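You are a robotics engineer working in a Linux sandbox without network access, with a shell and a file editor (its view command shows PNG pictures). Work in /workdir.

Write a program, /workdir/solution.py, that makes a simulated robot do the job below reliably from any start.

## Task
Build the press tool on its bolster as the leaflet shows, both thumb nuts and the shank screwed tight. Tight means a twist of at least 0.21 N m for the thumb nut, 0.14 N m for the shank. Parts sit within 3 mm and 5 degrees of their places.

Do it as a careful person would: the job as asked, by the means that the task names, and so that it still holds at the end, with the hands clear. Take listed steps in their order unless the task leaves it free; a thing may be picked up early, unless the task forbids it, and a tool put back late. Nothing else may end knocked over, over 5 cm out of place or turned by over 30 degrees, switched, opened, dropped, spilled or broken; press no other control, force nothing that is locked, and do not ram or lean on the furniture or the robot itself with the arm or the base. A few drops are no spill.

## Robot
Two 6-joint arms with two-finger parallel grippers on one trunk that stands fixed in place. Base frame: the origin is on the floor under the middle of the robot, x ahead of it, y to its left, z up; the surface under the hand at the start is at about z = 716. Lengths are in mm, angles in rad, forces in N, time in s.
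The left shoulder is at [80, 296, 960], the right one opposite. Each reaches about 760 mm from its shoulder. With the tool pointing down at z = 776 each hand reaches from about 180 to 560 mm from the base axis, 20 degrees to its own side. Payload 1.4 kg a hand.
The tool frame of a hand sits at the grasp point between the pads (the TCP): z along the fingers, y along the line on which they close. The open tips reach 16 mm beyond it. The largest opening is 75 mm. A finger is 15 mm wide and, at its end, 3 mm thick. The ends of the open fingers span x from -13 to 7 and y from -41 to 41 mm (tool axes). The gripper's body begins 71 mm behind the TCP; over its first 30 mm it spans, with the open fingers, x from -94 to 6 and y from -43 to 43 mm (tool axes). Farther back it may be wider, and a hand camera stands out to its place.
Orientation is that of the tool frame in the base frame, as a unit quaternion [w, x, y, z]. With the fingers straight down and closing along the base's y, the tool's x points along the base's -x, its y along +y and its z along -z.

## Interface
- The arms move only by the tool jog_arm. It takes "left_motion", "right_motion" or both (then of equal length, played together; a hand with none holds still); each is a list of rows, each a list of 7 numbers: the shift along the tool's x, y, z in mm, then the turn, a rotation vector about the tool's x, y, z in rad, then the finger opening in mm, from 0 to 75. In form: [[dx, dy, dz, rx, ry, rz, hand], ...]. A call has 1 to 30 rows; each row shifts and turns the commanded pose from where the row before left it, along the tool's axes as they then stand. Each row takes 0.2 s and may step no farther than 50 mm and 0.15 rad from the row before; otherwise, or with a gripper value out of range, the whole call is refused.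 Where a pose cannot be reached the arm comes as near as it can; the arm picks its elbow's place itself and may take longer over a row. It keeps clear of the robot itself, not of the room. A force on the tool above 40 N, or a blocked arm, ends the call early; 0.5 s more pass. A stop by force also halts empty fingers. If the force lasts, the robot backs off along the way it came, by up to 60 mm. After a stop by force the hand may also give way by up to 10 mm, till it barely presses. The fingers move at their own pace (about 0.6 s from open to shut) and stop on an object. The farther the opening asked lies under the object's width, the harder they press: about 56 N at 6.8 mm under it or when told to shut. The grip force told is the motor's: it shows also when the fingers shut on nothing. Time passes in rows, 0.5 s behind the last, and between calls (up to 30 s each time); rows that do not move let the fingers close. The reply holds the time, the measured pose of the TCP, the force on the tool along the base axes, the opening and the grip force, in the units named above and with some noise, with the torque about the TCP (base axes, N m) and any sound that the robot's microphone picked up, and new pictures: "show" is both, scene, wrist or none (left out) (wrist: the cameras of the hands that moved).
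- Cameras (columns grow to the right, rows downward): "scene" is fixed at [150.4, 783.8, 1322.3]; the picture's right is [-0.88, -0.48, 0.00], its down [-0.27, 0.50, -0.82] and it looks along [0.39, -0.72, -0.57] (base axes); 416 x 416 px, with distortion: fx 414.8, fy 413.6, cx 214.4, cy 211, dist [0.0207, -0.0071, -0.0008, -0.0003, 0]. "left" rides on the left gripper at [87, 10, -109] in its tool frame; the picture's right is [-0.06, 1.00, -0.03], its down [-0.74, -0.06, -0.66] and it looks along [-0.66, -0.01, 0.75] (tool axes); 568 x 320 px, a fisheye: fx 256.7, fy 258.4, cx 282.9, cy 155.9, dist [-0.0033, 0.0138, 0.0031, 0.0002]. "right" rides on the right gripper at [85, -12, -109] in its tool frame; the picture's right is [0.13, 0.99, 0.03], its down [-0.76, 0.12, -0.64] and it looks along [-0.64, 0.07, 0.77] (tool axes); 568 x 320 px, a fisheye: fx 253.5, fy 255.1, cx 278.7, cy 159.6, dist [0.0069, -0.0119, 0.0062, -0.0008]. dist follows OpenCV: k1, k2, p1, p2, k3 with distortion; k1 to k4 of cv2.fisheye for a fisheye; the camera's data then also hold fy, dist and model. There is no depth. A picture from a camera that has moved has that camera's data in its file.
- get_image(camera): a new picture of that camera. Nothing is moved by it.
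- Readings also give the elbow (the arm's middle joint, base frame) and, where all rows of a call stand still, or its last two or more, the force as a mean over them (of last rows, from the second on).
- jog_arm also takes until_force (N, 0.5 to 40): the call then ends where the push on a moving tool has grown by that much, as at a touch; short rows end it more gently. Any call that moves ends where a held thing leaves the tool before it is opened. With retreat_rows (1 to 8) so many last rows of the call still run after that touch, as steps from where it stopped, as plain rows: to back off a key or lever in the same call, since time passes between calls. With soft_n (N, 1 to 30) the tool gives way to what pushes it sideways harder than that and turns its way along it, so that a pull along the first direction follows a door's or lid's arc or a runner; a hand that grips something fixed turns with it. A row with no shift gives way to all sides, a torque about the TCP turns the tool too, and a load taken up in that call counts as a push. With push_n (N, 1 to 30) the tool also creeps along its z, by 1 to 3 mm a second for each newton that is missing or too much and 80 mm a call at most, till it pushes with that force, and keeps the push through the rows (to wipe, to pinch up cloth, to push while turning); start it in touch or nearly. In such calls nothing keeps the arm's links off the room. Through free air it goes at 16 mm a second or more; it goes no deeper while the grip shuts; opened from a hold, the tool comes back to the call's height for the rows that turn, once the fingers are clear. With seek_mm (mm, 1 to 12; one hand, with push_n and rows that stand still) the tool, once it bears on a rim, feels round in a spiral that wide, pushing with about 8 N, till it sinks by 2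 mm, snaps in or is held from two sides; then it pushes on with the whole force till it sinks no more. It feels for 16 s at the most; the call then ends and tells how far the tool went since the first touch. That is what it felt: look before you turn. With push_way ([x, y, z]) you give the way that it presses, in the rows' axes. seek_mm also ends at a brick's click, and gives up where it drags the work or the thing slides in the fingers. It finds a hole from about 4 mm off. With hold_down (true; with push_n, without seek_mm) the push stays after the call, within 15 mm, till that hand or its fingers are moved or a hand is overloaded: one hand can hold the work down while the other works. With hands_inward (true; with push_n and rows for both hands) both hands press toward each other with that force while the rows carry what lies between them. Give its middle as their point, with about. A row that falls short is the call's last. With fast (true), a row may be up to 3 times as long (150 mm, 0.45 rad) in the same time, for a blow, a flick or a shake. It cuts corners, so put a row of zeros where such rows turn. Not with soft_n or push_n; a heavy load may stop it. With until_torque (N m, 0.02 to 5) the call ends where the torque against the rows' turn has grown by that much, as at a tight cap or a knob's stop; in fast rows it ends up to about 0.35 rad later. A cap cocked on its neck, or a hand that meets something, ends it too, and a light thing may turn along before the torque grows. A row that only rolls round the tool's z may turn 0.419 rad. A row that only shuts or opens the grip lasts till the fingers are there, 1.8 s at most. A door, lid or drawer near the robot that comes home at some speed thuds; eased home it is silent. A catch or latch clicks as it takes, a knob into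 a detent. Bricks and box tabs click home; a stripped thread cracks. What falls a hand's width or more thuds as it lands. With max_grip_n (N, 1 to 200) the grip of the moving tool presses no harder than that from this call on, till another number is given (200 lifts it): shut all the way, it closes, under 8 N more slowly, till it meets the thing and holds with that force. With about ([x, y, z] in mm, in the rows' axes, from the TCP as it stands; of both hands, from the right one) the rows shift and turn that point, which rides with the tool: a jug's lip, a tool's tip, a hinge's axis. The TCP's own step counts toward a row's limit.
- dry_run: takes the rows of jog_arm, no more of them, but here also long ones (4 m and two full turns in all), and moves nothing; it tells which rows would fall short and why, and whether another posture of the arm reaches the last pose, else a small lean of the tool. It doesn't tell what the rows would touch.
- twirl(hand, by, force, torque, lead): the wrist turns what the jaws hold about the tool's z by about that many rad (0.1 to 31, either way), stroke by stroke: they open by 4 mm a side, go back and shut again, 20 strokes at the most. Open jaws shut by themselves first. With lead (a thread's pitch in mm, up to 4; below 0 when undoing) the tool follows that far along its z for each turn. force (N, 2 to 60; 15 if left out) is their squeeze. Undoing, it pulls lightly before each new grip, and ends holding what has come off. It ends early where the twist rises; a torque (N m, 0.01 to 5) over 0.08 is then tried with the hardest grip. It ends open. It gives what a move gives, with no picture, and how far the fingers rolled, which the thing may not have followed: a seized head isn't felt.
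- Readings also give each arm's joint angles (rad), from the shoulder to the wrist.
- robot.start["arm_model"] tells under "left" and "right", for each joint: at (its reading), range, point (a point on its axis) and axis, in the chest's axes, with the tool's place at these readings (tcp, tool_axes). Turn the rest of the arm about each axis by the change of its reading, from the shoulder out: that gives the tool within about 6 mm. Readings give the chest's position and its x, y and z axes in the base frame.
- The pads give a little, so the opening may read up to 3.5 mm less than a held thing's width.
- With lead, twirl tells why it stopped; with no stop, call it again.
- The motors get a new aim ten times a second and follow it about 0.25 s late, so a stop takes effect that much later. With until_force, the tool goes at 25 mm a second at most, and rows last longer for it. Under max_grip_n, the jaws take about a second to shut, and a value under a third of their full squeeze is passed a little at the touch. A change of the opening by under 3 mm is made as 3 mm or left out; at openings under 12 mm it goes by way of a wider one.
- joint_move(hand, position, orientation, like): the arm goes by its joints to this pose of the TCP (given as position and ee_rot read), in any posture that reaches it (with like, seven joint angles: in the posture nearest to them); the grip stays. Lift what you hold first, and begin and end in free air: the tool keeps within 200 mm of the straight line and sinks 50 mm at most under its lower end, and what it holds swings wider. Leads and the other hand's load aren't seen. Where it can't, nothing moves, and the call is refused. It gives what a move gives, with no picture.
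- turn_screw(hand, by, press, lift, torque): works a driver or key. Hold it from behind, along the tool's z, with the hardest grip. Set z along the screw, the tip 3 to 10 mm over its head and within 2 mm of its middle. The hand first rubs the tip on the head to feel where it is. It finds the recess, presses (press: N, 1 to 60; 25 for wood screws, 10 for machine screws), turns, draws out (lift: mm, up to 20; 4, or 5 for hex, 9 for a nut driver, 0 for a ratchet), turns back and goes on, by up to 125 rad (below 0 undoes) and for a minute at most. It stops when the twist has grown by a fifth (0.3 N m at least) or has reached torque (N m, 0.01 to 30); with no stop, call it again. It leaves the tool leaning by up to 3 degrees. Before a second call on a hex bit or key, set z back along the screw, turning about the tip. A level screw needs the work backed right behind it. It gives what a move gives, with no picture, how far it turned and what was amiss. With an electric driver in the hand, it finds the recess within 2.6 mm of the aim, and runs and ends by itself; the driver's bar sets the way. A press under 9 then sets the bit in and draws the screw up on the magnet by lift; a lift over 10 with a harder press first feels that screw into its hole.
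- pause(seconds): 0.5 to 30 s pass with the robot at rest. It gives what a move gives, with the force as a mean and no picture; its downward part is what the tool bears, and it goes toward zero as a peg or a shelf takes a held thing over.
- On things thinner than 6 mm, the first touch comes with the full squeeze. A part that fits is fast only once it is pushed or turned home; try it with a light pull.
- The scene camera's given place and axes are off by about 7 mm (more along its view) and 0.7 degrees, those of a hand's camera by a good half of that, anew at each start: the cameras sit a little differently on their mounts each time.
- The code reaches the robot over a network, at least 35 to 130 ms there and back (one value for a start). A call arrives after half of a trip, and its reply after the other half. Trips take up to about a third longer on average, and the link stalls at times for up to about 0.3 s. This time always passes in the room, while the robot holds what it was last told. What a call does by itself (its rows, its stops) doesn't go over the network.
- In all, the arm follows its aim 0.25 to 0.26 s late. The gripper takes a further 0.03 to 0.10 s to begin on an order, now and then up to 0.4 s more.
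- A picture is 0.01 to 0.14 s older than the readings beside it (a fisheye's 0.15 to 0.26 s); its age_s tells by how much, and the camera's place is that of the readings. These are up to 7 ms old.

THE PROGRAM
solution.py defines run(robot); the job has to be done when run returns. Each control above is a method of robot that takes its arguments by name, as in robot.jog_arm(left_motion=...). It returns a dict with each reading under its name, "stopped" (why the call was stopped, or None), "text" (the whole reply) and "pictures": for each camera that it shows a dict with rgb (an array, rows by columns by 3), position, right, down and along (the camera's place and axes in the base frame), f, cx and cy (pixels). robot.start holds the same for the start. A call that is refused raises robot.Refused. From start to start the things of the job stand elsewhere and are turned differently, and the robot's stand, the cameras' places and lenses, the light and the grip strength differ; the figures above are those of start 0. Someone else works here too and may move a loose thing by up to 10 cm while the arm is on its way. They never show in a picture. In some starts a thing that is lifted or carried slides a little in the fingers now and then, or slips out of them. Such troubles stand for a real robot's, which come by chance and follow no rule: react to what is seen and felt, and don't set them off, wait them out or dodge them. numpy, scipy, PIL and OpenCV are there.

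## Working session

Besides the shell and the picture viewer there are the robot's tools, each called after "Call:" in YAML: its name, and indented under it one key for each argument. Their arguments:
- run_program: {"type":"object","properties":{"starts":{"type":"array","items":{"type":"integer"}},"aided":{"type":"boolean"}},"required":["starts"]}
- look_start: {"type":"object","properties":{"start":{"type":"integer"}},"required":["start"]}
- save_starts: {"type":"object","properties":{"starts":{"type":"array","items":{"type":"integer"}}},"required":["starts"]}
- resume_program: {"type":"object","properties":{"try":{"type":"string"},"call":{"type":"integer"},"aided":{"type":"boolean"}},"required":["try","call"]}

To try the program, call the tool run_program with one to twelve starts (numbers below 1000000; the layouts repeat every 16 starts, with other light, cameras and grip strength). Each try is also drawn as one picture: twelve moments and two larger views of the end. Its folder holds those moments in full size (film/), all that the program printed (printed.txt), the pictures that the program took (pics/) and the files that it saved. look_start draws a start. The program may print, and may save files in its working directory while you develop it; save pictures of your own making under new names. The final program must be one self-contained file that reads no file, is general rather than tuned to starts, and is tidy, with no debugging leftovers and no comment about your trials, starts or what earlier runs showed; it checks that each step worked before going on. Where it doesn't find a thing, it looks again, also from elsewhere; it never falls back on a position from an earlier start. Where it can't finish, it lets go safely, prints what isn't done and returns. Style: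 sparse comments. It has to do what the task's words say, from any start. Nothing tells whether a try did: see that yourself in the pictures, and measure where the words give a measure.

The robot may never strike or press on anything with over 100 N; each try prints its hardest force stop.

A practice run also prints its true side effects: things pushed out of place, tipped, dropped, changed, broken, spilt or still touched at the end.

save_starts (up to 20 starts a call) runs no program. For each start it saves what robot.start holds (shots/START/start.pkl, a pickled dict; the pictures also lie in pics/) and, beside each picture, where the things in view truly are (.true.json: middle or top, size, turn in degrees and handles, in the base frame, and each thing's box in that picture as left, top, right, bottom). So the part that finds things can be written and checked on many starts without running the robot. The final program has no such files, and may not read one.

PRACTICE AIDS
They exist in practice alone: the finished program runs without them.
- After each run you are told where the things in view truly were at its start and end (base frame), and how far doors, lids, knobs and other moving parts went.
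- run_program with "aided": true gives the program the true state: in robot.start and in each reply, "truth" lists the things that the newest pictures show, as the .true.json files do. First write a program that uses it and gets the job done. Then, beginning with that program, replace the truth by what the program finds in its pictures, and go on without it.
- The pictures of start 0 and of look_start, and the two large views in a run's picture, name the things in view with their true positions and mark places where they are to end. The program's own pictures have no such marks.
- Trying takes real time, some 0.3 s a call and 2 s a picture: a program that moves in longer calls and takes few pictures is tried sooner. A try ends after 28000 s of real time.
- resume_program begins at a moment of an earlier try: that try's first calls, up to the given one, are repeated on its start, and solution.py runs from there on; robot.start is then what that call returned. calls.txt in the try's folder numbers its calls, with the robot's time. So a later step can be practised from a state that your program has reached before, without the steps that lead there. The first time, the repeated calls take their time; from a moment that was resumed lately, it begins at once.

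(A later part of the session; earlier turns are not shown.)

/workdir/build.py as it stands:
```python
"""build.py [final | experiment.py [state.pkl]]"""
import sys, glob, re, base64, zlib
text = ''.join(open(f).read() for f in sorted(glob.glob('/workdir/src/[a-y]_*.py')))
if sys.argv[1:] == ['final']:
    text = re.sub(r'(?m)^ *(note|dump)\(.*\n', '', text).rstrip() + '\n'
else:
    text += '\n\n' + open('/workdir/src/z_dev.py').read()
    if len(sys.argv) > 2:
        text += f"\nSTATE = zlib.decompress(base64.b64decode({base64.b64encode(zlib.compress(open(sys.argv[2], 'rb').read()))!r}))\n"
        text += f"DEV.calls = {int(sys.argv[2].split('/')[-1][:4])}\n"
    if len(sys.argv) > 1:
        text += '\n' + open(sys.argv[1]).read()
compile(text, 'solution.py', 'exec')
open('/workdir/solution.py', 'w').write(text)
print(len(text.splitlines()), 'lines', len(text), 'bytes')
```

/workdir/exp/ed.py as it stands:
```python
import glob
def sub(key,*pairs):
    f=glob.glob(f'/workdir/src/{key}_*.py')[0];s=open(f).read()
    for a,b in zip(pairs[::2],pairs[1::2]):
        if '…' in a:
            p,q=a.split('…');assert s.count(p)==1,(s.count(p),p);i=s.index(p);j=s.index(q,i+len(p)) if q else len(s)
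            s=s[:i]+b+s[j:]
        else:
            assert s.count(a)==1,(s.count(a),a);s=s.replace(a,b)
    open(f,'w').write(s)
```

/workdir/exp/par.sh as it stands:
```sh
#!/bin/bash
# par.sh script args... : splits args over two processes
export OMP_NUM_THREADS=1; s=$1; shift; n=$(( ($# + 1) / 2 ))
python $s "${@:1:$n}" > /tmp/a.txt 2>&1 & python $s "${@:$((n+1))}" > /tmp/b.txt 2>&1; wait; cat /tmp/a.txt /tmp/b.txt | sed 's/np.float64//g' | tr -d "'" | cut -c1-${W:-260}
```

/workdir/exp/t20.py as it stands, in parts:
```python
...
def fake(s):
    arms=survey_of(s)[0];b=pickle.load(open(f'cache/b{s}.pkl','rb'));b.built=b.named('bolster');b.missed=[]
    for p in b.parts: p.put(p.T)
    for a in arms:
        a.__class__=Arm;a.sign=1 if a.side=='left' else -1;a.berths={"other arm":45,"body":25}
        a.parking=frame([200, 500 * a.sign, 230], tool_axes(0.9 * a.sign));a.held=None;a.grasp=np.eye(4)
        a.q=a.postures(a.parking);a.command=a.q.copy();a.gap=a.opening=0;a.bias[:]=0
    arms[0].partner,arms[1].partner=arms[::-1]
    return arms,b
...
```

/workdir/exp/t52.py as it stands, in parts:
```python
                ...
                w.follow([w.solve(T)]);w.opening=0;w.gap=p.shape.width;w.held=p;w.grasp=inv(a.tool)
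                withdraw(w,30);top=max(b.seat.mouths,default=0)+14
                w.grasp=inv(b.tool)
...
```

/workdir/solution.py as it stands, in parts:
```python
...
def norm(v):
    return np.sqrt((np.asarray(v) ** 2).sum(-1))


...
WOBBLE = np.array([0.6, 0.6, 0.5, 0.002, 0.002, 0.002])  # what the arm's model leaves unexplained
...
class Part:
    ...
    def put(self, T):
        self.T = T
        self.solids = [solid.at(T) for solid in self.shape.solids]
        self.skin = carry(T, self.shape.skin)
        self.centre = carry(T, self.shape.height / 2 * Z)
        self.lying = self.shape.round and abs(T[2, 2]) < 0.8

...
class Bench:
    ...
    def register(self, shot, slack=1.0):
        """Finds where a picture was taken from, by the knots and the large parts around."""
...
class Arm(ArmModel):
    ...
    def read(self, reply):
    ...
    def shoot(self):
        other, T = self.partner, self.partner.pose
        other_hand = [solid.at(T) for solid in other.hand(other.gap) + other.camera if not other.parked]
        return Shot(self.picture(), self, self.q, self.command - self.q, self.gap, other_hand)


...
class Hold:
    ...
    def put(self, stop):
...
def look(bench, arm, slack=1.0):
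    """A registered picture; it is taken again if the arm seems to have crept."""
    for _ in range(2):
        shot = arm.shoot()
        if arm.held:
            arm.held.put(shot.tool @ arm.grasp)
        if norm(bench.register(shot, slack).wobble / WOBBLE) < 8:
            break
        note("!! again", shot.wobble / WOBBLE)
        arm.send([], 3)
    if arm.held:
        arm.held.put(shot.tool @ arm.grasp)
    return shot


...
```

```bash
cd /workdir; sed -n 1,229p src/f_bench.py; for s in 192 195 205; do ./lg 032_start$s | grep "again\|coarse" | cut -c1-70 | head -8; done
```

```text
# ---------------------------------------------------------------- what is on the bench

CELL = 3.0
CELLS = np.dstack(np.meshgrid(np.arange(90, 870, CELL), np.arange(-690, 690, CELL), [0], indexing="ij"))
ON_BENCH = [2, 2, 0, 0, 0, 0.06]
ANYHOW = [2, 2, 2, 0.08, 0.08, 0.08]
LEANS = [(0, 0), (1, 0), (0.5, 0.2), (0.5, -0.2), (0.9, 0.4), (0.9, -0.4)]  # share of a ledge's height, and slope
LYING_TURNS = np.add.outer([0, np.pi], np.linspace(-0.5, 0.5, 11)).ravel()
LEAFLET_LEAN = 0.44


def cells_of(points):
    return tuple(((points - CELLS[0, 0])[..., :2] / CELL).round().astype(int).clip(0, np.array(CELLS.shape[:2]) - 1).T)


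def poll(shots, colour, points):
    """The share of the pictures that show a colour at each point."""
    votes, voices = 0.0, 0.03
    for shot in shots:
        pixels, rays = shot.pixels(points), shot.eye - points
        weight = shot.sample(pixels, shot.open_pixels) * (norm(rays) < 620) * abs(rays[..., 2]) * 250 ** 2 / norm(rays) ** 3
        votes, voices = votes + weight * shot.shows(colour, pixels), voices + weight
    return (votes / voices).astype(np.float32)


def likeness(part, shots, yaws, ground=CELLS):
    """For each yaw and cell, how far the colours suggest that the part lies there."""
    steps = np.arange(-int(norm(part.skin[:, :2]).max() / CELL) - 5, 0) * CELL
    steps = np.concatenate([steps, [0], -steps[::-1]])
    around = corners(steps, steps, [0]).reshape(len(steps), -1, 3)
    votes = poll(shots, part.cue, ground + part.coloured(around)[1] * Z)
    shadow = Solid(np.vstack([part.solids[0].points * [1, 1, 0] + z * Z for z in (-1, 1)]))
    maps = []
    for yaw in yaws:
        inner, outer = part.coloured(around @ rot(yaw * Z))[0], abs(shadow.distance(around @ rot(yaw * Z)) - 11) < 4
        maps.append(cv2.filter2D(votes, -1, inner / max(inner.sum(), 1) - outer / outer.sum()))
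    return np.array(maps)


def peaks(heights, count, least):
    heights = blur(heights.astype(np.float32), 0.6)
    rows, cols = np.nonzero((heights == cv2.dilate(heights, np.ones((9, 9)))) & (heights > least))
    return sorted(zip(rows, cols), key=lambda cell: -heights[cell])[:count]


def nearest_views(shots, point, count=6):
    framing = [shot for shot in shots if shot.sees(point + 15 * spokes(4)).any() and norm(shot.eye - point) < 620]
    return sorted(framing, key=lambda shot: norm(shot.eye - point))[:count]


class Bench:
    """The knots, the leaflet and the parts, as far as they are known."""

    def __init__(self, shots):
        self.marks = calibrate(shots)
        self.parts, self.built, self.missed = [], [], []
        self.resize(0.97)
        self.leaflet = self.find_leaflet(shots)
        patches = ndimage.label(ndimage.binary_opening(poll(shots, "wood", CELLS) > 0.5, np.ones((7, 7))))[0]
        wood = cv2.findNonZero((patches == 1 + np.bincount(patches.ravel())[1:].argmax()).astype(np.uint8))
        top = cv2.fillConvexPoly(np.zeros(patches.shape, np.uint8), cv2.convexHull(wood), 1)
        self.margin = ndimage.distance_transform_edt(top) * CELL
        plates = [part for name in list(KINDS)[:5] for _, part in self.candidates(name, shots)[:1]]
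        fits = [fit_pose([part], nearest_views(shots, part.centre, 8), [], ON_BENCH + [0.04], reaches=(4, 3, 2, 1.5, 1.5))
                for part in plates]
        self.resize(self.size * (1 + np.median([x[6] for x, _, share in fits if share > 0.7] or [0])))

    def resize(self, size):
        self.size = size
        self.shapes = {name: Shape(kind, size) for name, kind in KINDS.items()}

    def new(self, name, T):
        return Part(name, self.shapes[name], T)

    def named(self, name):
        return [part for part in self.parts if part.name == name]

    def missing(self):
        return [name for name, kind in KINDS.items() if len(self.named(name)) < kind.count]

    def loose(self, part):
        return self.group(part)[0].name not in ("bolster", "rack")

    def forget(self, part):
        self.parts.remove(part)
        self.missed.append(part)

    def doubts(self, part):
        """How often such a part has been missed at this place."""
        return sum(p.name == part.name and norm(p.centre - part.centre) < 6 for p in self.missed)

    def find_leaflet(self, shots):
        """A wedge behind the straight edge where bench wood meets leaning paper."""
        paper, wood = poll(shots, "grey", CELLS), poll(shots, "wood", CELLS)
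        shape = Shape(Kind(1, "grey", [(40, 330, 0, 2)], [], []), 1.0).solids[0]
        steps = np.arange(-60, 61) * CELL
        around = corners(steps, steps, [1]).reshape(len(steps), -1, 3)
        best = -1.0, None
        for yaw in np.arange(-0.6, 0.6, 0.025):
            behind, before = (shape.distance(around @ rot(yaw * Z) + d * X) < 0 for d in (-20, 20))
            merit = (cv2.filter2D(paper - wood, -1, behind / behind.sum(), borderType=cv2.BORDER_CONSTANT)
                     + cv2.filter2D(wood, -1, before / before.sum(), borderType=cv2.BORDER_CONSTANT)) - CELLS[..., 0] / 2000
            if merit.max() > best[0]:
                best = merit.max(), frame(CELLS.reshape(-1, 3)[merit.argmax()], rot(yaw * Z))
        face = best[1] @ frame(R=rot(LEAFLET_LEAN * Y))
        across = np.arange(-360, 361, CELL)
        strip = carry(face, corners([0], across, range(6, 40, 3))).reshape(len(across), -1, 3)
        gain = np.cumsum((poll(shots, "grey", strip) - poll(shots, "wood", strip) * 0.7 - 0.1).mean(1))
        ends = across[gain[across < -165].argmin()] - 8, across[across > 165][gain[across > 165].argmax()] + 8
        return Solid(np.vstack([carry(face, corners([-3], ends, (0, 340))), carry(best[1], corners([190], ends, [0]))]))

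    def evidence(self, part, views):
        """How surely pictures show the part where it is thought to be; None if it is out of sight."""
        others = [p for p in self.parts if p is not part]
        grid = corners(*(np.linspace(a.min(), a.max(), 12)[1:-1] for a in part.solids[0].points.T[:2]), [0])
        on_top, level = part.coloured(grid)
        spots, votes = grid[on_top] + level * Z, []
        for view in views:
            seen = view.sees(spots, [solid for p in others for solid in p.solids])
            if seen.sum() > 0.4 * len(seen):
                votes.append(view.shows(part.colour, view.pixels(spots[seen])[None]).mean())
        return best_shift([part], views, others, 0)[0] * min(1.0, 0.3 + np.mean(votes)) if votes else None

    def settle(self, parts, views, radius, turns=(0,), ledge=0.0):
        """Moves parts as one to where they show best, within radius, by one of the turns, and maybe onto a ledge."""
        others, centre = [p for p in self.parts if p not in parts], parts[0].solids[0].centre
        steps = 32 * np.arange(-(radius // 32), radius // 32 + 1)
        motions = [nudged(np.eye(4), jump, turn * Z, centre)
                   @ nudged(np.eye(4), lift * ledge * Z, slope * cross(Z, parts[0].T[:3, 2]), centre)
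                   for jump in corners(steps, steps, [0]) for turn in turns for lift, slope in (LEANS if ledge else LEANS[:1])]
        tried = [best_shift([p.at(motion @ p.T) for p in parts], views, others, min(radius, 16)) for motion in motions]
        ranked = [frame(tried[k][1]) @ motions[k] for k in np.argsort([-merit for merit, _ in tried])]
        move_all(parts, next((m for m in ranked if not ledge or self.vacant(parts[0].at(m @ parts[0].T))), ranked[0]))
        return fit_pose(parts, views, others, ANYHOW if ledge else ON_BENCH, frame(parts[0].centre))[2]

    def group(self, part):
        """The part with all that moves along with it, the carrier first."""
        racks = [[rack] + [p for p in self.parts if p.shape.round and rack.distance(p.T[:3, 3]) < 0]
                 for rack in self.named("rack")]
        return next(list(parts) for parts in (self.built, *racks, [part]) if part in parts)

    def align(self, shot, parts, spread):
        """Moves the shot so that it shows the parts where they are thought to be; returns how well they fit."""
        before = parts[0].T
        x, _, share = fit_pose(parts, [shot], self.parts, spread)
        motion = before @ inv(parts[0].T)
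        move_all(parts, motion)
        if share > 0.4:
            shot.move(motion)
        note("  align", len(parts), x[:6] * [1, 1, 1, 1e3, 1e3, 1e3], share)
        return share

    def register(self, shot, slack=1.0):
        """Finds where a picture was taken from, by the knots and the large parts around."""
        count = locate(shot, self.marks, slack)
        note("  look", count, shot.wobble * [1, 1, 1, 1e3, 1e3, 1e3])
        large = [p for p in self.parts if not p.shape.round and p not in (shot.arm.held, shot.arm.partner.held)
                 and norm(p.centre - shot.eye) < 400 and shot.sees(p.skin).mean() > 0.15]
        if large:
            large.sort(key=lambda p: norm(p.centre - shot.tool[:3, 3]))
            if self.align(shot, large, WOBBLE * (1 if count >= 5 else 2)) < 0.6 and count < 6:
                merit, shift = best_shift(large, [shot], self.parts, 16)
                note("!! coarse", merit, shift)
                if merit > 0.25:
                    shot.move(frame(-shift))
                    self.align(shot, large, 4 * WOBBLE)
        return shot

    def ground(self):
        """The cells, raised onto the plates and the rack."""
        ground = CELLS.copy()
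        for block in (part.solids[0] for part in self.parts if not part.shape.round):
            under = block.distance(CELLS + block.centre[2] * Z) < 0
            ground[under, 2] = ground[under, 2].clip(block.points[:, 2].max())
        return ground

    def candidates(self, name, shots, any_face=False):
        """(evidence, part) for the places where such a part may lie, the likeliest first."""
        shape, ground, found = self.shapes[name], self.ground(), []
        for face, odds in zip((1, 0, 2) if name == "shank" else (0, 1, 2), (1.0, 0.9, 0.8)[:3 if any_face else 1]):
            rest = shape.rests[face]
            on_end = abs(rest[2, 2]) > 0.9
            yaws = [0.0] if shape.round and on_end else np.arange(0, np.pi * (2 - on_end), 0.2 if shape.round else 0.06)
            turns = [0] if len(yaws) == 1 else [-0.03, 0, 0.03] if on_end else LYING_TURNS
            maps = likeness(self.new(name, rest), shots, yaws, ground if shape.round else CELLS)
            heights = maps.max(0) * (self.margin > 4)
            for cell in peaks(heights, 5 + 7 * (len(yaws) == 1), 0.15):
                part = self.new(name, frame(CELLS[cell], rot(yaws[maps[:, cell[0], cell[1]].argmax()] * Z)) @ rest)
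                views = nearest_views(shots, part.centre)
                ledge = ground[..., 2][cells_of(part.skin)].max() * shape.round
                if views and self.vacant(part.at(nudged(part.T, ledge * Z)), 6):
                    self.settle([part], views, 6, turns, ledge)
                    weight = (1 if on_end else heights[cell] / heights.max()) * odds * 0.7 ** self.doubts(part)
                    found.append((weight * (self.evidence(part, views) or 0.0), part))
        return sorted(found, key=lambda entry: -entry[0])

    def vacant(self, part, overlap=2.5):
        return self.leaflet.distance(part.centre) > 0 and all(part.gap_to(other) > -overlap for other in self.parts)

    def find_rack(self, shots):
        """The rack shows by the bright tops of the pins that stand in it."""
        slots = [(name, np.array([x, -RACK_ROW, RACK_FLOOR]) * self.size) for name, x in RACK_SLOTS]
        tops = {name: cv2.dilate(likeness(self.new(name, frame(p * Z)), shots, [0.0])[0], np.ones((3, 3)))
                for name, p in slots[1:3]}
        yaws = np.arange(0, 2 * np.pi, 0.04)
        maps = np.array([sum(np.roll(tops[name].clip(0, 0.6), -(rot(yaw * Z) @ p / CELL).round().astype(int)[:2], (0, 1))
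                             for name, p in slots) for yaw in yaws])
        for cell in peaks(maps.max(0) * (self.margin > 35), 12, 0.5):
            T = frame(CELLS[cell], rot(yaws[maps[:, cell[0], cell[1]].argmax()] * Z))
            parts = [self.new("rack", T)] + [self.new(name, T @ frame(p)) for name, p in slots]
            if self.settle(parts, nearest_views(shots, T[:3, 3] + 40 * Z, 8), 6, (-0.04, 0, 0.04)) > 0.55:
                self.parts += parts
                return

    def find(self, shots, least, any_face):
        """Adds the missing parts for which the shots give at least this much evidence."""
        if "rack" in self.missing():
            self.find_rack(shots)
        for large in (True, False):
            views = [shot.without(self.parts) for shot in shots]
            found = [entry for name in self.missing() if name != "rack" and self.shapes[name].round != large
                     for entry in self.candidates(name, views, any_face)]
            for evidence, part in sorted(found, key=lambda entry: -entry[0]):
                ok = evidence > least and part.name in self.missing() and self.vacant(part)
                note("cand", part.name, round(evidence, 2), part.centre.round(), ok, self.vacant(part))
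                if ok:
                    self.parts.append(part)


[94 155] !! coarse 0.42 [14 10 0]
[94 155] !! again [-9.8 -5.4 -6.5 -4.5 4.6 2.2]
[162 263] !! coarse 0.30 [2 -16 0]
[162 263] !! again [-2.1 15.4 6.1 6.4 -0.5 0.8]
[164 264] !! again [-1.2 13.5 6.9 6.8 0.4 1.3]
[167 266] !! again [-1.9 14.1 6.5 6.6 -0.8 0.9]
[169 267] !! again [-1.3 13.3 7.2 6.3 -0.3 1.6]
[173 271] !! again [-1.4 13.4 7.1 6.7 -0.1 1.4]
[191 305] !! coarse 0.59 [8 -8 0]
[191 305] !! again [-8.6 3.2 -4 3.3 3 2]
[193 307] !! again [-8.2 2.6 -6.7 2.1 1.6 0.4]
[196 308] !! coarse 0.57 [8 -8 0]
[196 308] !! again [-9 2.9 -4 3.4 3 2]
[198 310] !! again [-7.8 2.9 -6.4 1.9 2.2 0.1]
[206 319] !! again [-7.8 2.8 -6.6 1.9 2.3 0.1]
[208 321] !! again [-7.6 2.6 -6.6 2.1 1.9 0.5]
[96 153] !! coarse 0.58 [6 4 0]
[96 153] !! again [-5.1 -4.3 -0.5 -4 4 1.2]
[193 291] !! coarse 0.35 [0 0 0]
[227 335] !! again [5.2 3.3 2.2 -1.1 -4 -1.9]
[229 336] !! again [5.3 3.3 2.2 -1 -4.1 -1.8]
[325 477] !! coarse 0.57 [12 8 0]
[325 477] !! again [-8.4 -3.4 -2.2 -4.4 5 -1.5]
[327 479] !! again [-5 -3.6 -5.6 -3.2 4.2 2.1]
```

```bash
cd /workdir; ./lg 032_start195 | awk -F'[][ ]' '$2>=186 && $2<=210' | grep -v "trim\|reach" | cut -c1-100 | head -44; ./lg 032_start205 | awk -F'[][ ]' '$2>=322 && $2<=329' | grep -v "trim\|reach" | cut -c1-100 | head -24; sed -n 108,170p src/d_calib.py; grep -n "^WOBBLE" src/*
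```

```text
[188 298] look 4 [0.2 -0.7 -0.1 -1.1 -0.2 0.2]
[188 298] align 2 [-0.1 -0.6 0.4 0.4 0 0.1] 0.93
[188 298] lookout 55 2.89 1.29 [291.3 72.5 139.5] [-142.8 209.6 92.6]
[188 298] route 0.00 27.00
[191 305] look 0 [0 0 0 0 0 0]
[191 305] align 1 [-0.2 0.1 -0.2 -0.2 -0.3 0.3] 0.13
[191 305] !! coarse 0.59 [8 -8 0]
[191 305] align 1 [-2.4 4.5 3.6 -6.6 -6 -4.1] 0.99
[191 305] !! again [-8.6 3.2 -4 3.3 3 2]
[193 307] look 1 [-2 1.9 -1.8 4.8 4 -1.1]
[193 307] align 1 [2.6 0.1 1.4 0.6 0.9 -2] 0.98
[193 307] !! again [-8.2 2.6 -6.7 2.1 1.6 0.4]
[195 308] look 5 [0.3 -0.4 -0.2 -2 -0.3 0.3]
[195 308] align 2 [0 -0.4 0.1 0 0 0.1] 0.89
[196 308] look 0 [0 0 0 0 0 0]
[196 308] align 1 [-1.2 0.5 -1.3 0 -0.5 0.7] 0.16
[196 308] !! coarse 0.57 [8 -8 0]
[196 308] align 1 [-2.1 4.7 3.6 -6.7 -6 -3.9] 0.99
[196 308] !! again [-9 2.9 -4 3.4 3 2]
[198 310] look 1 [-3.1 1.9 -1.6 3.5 6.2 -3.9]
[198 310] align 1 [1 -0.6 1.3 -0.2 1.8 -4.1] 0.99
[198 310] !! again [-7.8 2.9 -6.4 1.9 2.2 0.1]
[199 312] align 3 [0 0 0.1 0 0.7 0.1] 0.93
[199 312] align 3 [0 -0.2 -0.1 -0.5 -0.6 -0.3] 0.96
[199 312] align 1 [0 -0.1 0.1 0 0 -0.5] 0.95
[199 312] align 1 [0 0.1 0 -0.2 0 -0.4] 1.00
[199 312] track [0 0] 0 [0 0 0 -1.4 0.4 -4] 0.88
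[199 312] SIGHT [-0.6 2.4 53.3] [3.5 -3.6 2.9]
[205 319] look 3 [0.2 0 0.1 -0.7 -0.3 0.7]
[205 319] align 2 [-0.1 -0.6 0.6 -0.6 0.3 -0.7] 0.95
[206 319] look 1 [-2.9 2 -1.8 4.5 5.8 -3.5]
[206 319] align 1 [1.3 -0.2 1.3 0.7 1.1 -3.8] 0.99
[206 319] !! again [-7.8 2.8 -6.6 1.9 2.3 0.1]
[208 321] look 1 [-2.5 2 -1.9 5.4 4.8 -2.6]
[208 321] align 1 [1.6 0 1.1 1.2 1 -3.7] 0.99
[208 321] !! again [-7.6 2.6 -6.6 2.1 1.9 0.5]
[209 322] align 3 [0 0 0.1 0.1 0.2 -0.6] 0.96
[209 322] align 3 [0 -0.1 0 0.1 0 -0.5] 0.94
[209 322] align 1 [0 0 0 0 0 -0.2] 0.98
[209 322] align 1 [0 0 0 -0.2 0.1 -0.4] 1.00
[209 322] track [0 0] 0 [0.1 0 -0.2 -1.2 2.1 -4.5] 0.85
[209 322] SIGHT [1.9 0.7 44.8] [7 -11 4.6]
[322 471] look 15 [0.1 0.1 0 -0.3 -0.6 1.2]
[322 471] align 3 [-0.2 -0.1 0.1 0.4 -0.8 -0.9] 0.80
[322 471] lookout 55 3.11 1.70 [246.9 -60 134.1] [-209.4 -143.2 92.6]
[322 471] route 0.00 19.37
[325 477] look 0 [0 0 0 0 0 0]
[325 477] align 2 [1.4 -0.6 0.5 0.5 0.1 -0.9] 0.14
[325 477] !! coarse 0.57 [12 8 0]
[325 477] align 2 [-5.9 -4.4 3.1 8.7 -9.9 2.9] 0.97
[325 477] !! again [-8.4 -3.4 -2.2 -4.4 5 -1.5]
[327 479] look 5 [-3.3 -1.6 -3.1 -6.1 8.8 3.9]
[327 479] align 2 [-0.4 0.5 -0.4 0.3 0.4 -0.4] 0.97
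[327 479] !! again [-5 -3.6 -5.6 -3.2 4.2 2.1]
[329 480] look 15 [0 0.2 0 -0.7 -1.1 0.8]
[329 480] align 3 [-0.4 -0.1 0.2 -0.1 -1 -1.6] 0.79
            which = np.flatnonzero(np.isin(seen, kept))
            index = np.searchsorted(kept, seen[which])
            miss, by_pose, by_mark = shot.sightings(which, marks[index], narrow)
            J = np.zeros((len(miss), len(spread)))
            J[:, n * arms.index(shot.arm):][:, :n] = by_pose @ shot.slopes
            J[:, first_shot + 6 * k:][:, :6] = by_pose
            for row, m in enumerate(index):
                J[2 * row:2 * row + 2, first_mark + 2 * m:][:, :2] = by_mark[row]
            H, g = H + J.T @ J, g + J.T @ miss
        step = solve(H, g)
        marks += step[first_mark:].reshape(-1, 2)
        for k, arm in enumerate(arms):
            arm.error += step[n * k:][:n].reshape(-1, 6)
        for k, shot in enumerate(shots):
            shot.wobble += step[first_shot + 6 * k:][:6]
            shot.settle()
    covariance = inv(H[:first_mark, :first_mark])
    for k, arm in enumerate(arms):
        arm.error_cov = covariance[n * k:, n * k:][:n, :n]
    return marks


def calibrate(shots):
    """Calibrates the arms on their pictures; returns the map of knots."""
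    first = np.cumsum([0] + [len(shot.knots) for shot in shots])
    places = [shot.on_level(shot.knots)[:, :2].copy() for shot in shots]
    links = [(first[a] + i, first[b] + j) for a in range(len(shots)) for b in range(a)
             for i, j in match_spots(places[a], places[b])]
    if len(links) < 30:
        raise Trouble("the bench shows too few marks to calibrate on")
    adjust(shots, links, 12, 25)
    places = [shot.on_level(shot.knots)[:, :2].copy() for shot in shots]
    links += [(first[a] + i, first[b] + j) for a in range(len(shots)) for b in range(a)
              if shots[a].arm is not shots[b].arm for i, j in match_spots(places[a], places[b])]
    marks = adjust(shots, links, 8, 25)
    for radius in (3, 2, 1.5):
        tree = cKDTree(np.vstack([shot.on_level(shot.knots) for shot in shots]))
        marks = adjust(shots, sorted(tree.query_pairs(radius)), 4, radius)
    return marks


def locate(shot, marks, slack=1.0):
    """Refines a shot's pose on the map of knots; unless slack is raised, its arm's model learns from it."""
    arm = shot.arm
    own = np.diag((WOBBLE * slack) ** 2)
    prior = inv(shot.slopes @ arm.error_cov @ shot.slopes.T + own)
    tree, which = cKDTree(marks), []
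    for radius in (7, 5, 3, 2, 1.5, 1.5):
        gap, nearest = tree.query(shot.on_level(shot.knots)[:, :2])
        which = np.flatnonzero(gap < radius)
        miss, J, _ = shot.sightings(which, marks[nearest[which]], 0.4 * radius)
        shot.wobble += solve(J.T @ J + prior, J.T @ miss - prior @ shot.wobble)
        shot.settle()
    if slack == 1 and len(which) >= 6:
        gain = arm.error_cov @ shot.slopes.T @ prior
        learnt = gain @ shot.wobble
        arm.error += learnt.reshape(-1, 6)
        arm.error_cov = arm.error_cov - gain @ (inv(prior) - inv(J.T @ J + prior)) @ gain.T
        shot.wobble -= shot.slopes @ learnt
    arm.bias = shot.wobble.copy()
    return len(which)


src/d_calib.py:4:WOBBLE = np.array([0.6, 0.6, 0.5, 0.002, 0.002, 0.002])  # what the arm's model leaves unexplained
```

```bash
cd /workdir; for s in 205 207 200; do ./lg 032_start$s | grep -v "trim\|reach\|align\|look \|route" | grep -m1 -B2 -A12 "\(spacer\|nut\|punch\|bush\) is not where" | cut -c1-150; echo; done | head -48; grep -n "def move" -A6 src/d_calib.py
```

```text
[615 873] way 3.16 [(array([313., 9., 0]), np.int64(1), 0, np.float64(0.01)), (array([447., -138., 65]), np.int64(1), 0, np.float64(1.16))]
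[620 885] confirm [0.4 0.1 0] 0.02 -0.01
[620 885] TROUBLE the bush is not where it was 
[645 924] cand bush 0.59 [310 70 12] True True
[645 924] cand bush 0.25 [310 70 12] False True
[645 924] cand bush 0.12 [396 -386 12] False True
[645 924] cand bush 0.11 [504 544 13] False True
[645 924] cand bush 0.11 [571 563 12] False True
[645 924] cand bush 0.10 [371 -380 12] False True
[645 924] cand bush 0.08 [402 -399 12] False True
[645 924] cand bush 0.07 [333 -372 12] False True
[645 924] cand bush 0.06 [340 -375 12] False True
[645 924] cand bush 0.06 [563 562 12] False True
[645 924] cand bush 0.04 [494 -406 13] False True
[645 924] cand bush 0.04 [366 -385 12] False True

[427 627] way 2.92 [(array([271., -21., 0]), np.int64(0), 0, np.float64(0.0)), (array([445., 78., 34]), np.int64(0), 0, np.float64(0.91))]
[436 650] confirm [0.7 0.1 0] 0.01 -0.01
[436 650] TROUBLE the spacer is not where it was 
[461 691] cand spacer 0.70 [318 67 5] True True
[461 691] cand spacer 0.56 [318 67 5] False True
[461 691] cand spacer 0.25 [257 310 5] False False
[461 691] cand spacer 0.20 [257 310 5] False False
[461 691] cand spacer 0.20 [442 345 25] False False
[461 691] cand spacer 0.15 [442 345 25] False False
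[461 691] cand spacer 0.15 [482 -362 5] False True
[461 691] cand spacer 0.14 [234 391 5] False True
[461 691] cand spacer 0.14 [315 65 10] False False
[461 691] cand spacer 0.12 [482 -362 5] False True
[461 691] cand spacer 0.11 [234 391 5] False True
[461 691] cand spacer 0.08 [490 310 10] False True

[227 336] way 3.29 [(array([415., 247., 0]), np.int64(0), 0, np.float64(0.05)), (array([511., 101., 35]), np.int64(0), 0, np.float64(1.24))]
[232 348] confirm [0.6 0.7 0] 0.01 0.00
[232 348] TROUBLE the spacer is not where it was 
[253 374] cand spacer 0.69 [497 262 5] True True
[253 374] cand spacer 0.55 [497 262 5] False True
[253 374] cand spacer 0.17 [495 259 11] False False
[253 374] cand spacer 0.12 [587 -152 9] False True
[253 374] cand spacer 0.10 [531 425 25] False False
[253 374] cand spacer 0.08 [531 425 25] False False
[253 374] cand spacer 0.07 [591 -31 17] False True
[253 374] cand spacer 0.06 [377 483 5] False True
[253 374] cand spacer 0.05 [591 -31 17] False True
[253 374] cand spacer 0.05 [377 483 5] False True
[253 374] cand spacer 0.04 [603 453 11] False True
[253 374] cand spacer 0.04 [512 462 28] False False

75:    def move(self, motion):
76-        self.wobble = offset(self.arm.true_pose(self.q, self.lead, slopes=True)[0], motion @ self.tool)
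77-        self.arm.bias = self.wobble.copy()
78-        self.settle()
79-
80-    def sightings(self, which, marks, width):
81-        """Weighted pixel misses of knots, and their slopes by the tool's pose and by the marks."""
```

```bash
cd /workdir/exp && cat > _e.py <<'EOF'
from ed import sub
sub('i', '''        shot = arm.shoot()
        if arm.held:
            arm.held.put(shot.tool @ arm.grasp)
        if norm(bench.register(shot, slack).wobble / WOBBLE) < 8:''', '''        shot, expected = arm.shoot(), arm.bias.copy()
        if arm.held:
            arm.held.put(shot.tool @ arm.grasp)
        if norm((bench.register(shot, slack).wobble - expected) / WOBBLE) < 8:''')
EOF
python _e.py; sed -i 's/top=max(b.seat.mouths,default=0)+14/top=max(b.seat.mouths,default=0)+14+p.shape.sag/' t52.py; sed -i 's/    for p in b.parts: p.put(p.T)/    b.resize(b.size);renew(b.parts,b.size)/' t20.py; W=400 timeout 570 ./par.sh t52.py 96 97 3 100 5 102 7 104 9 10 11 108 109 110 111 | sed 's/look[a-z]*[0-3]\.[0-9] \?//g'; cd ..; python build.py && python -c "import ast;ast.parse(open('solution.py').read());print('ok')"; cp -r src src_034
```

```text
0 43 s len 158 lined 18 strex2 
1 52 s len 137 lined 10 
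3 50 s len 148 lined 12 
4 51 s len 155 lined 14 pilrx2 thihx2 heaex2 shakx2
5 61 s len 152 lined 12 
6 51 s len 161 lined 18 strex2 shakx2
7 64 s len 157 lined 10 lookpilr4.3 thihx2 shakx2
8 44 s len 168 lined 11 lookpilr5.0 punex2 heaex2 shakx2
9 42 s len 150 lined 14 shakx2
10 44 s len 155 lined 14 shakx2
11 46 s len 141 lined 14 
12 48 s len 153 lined 20 dieex2 strex2 punex2 thihx2 heaex2
13 59 s len 161 lined 17 dieex2 shakx2
14 65 s len 149 lined 13 thihx2 
15 67 s len 155 lined 10 thihx2 shakx2
2348 lines 119808 bytes
ok
```

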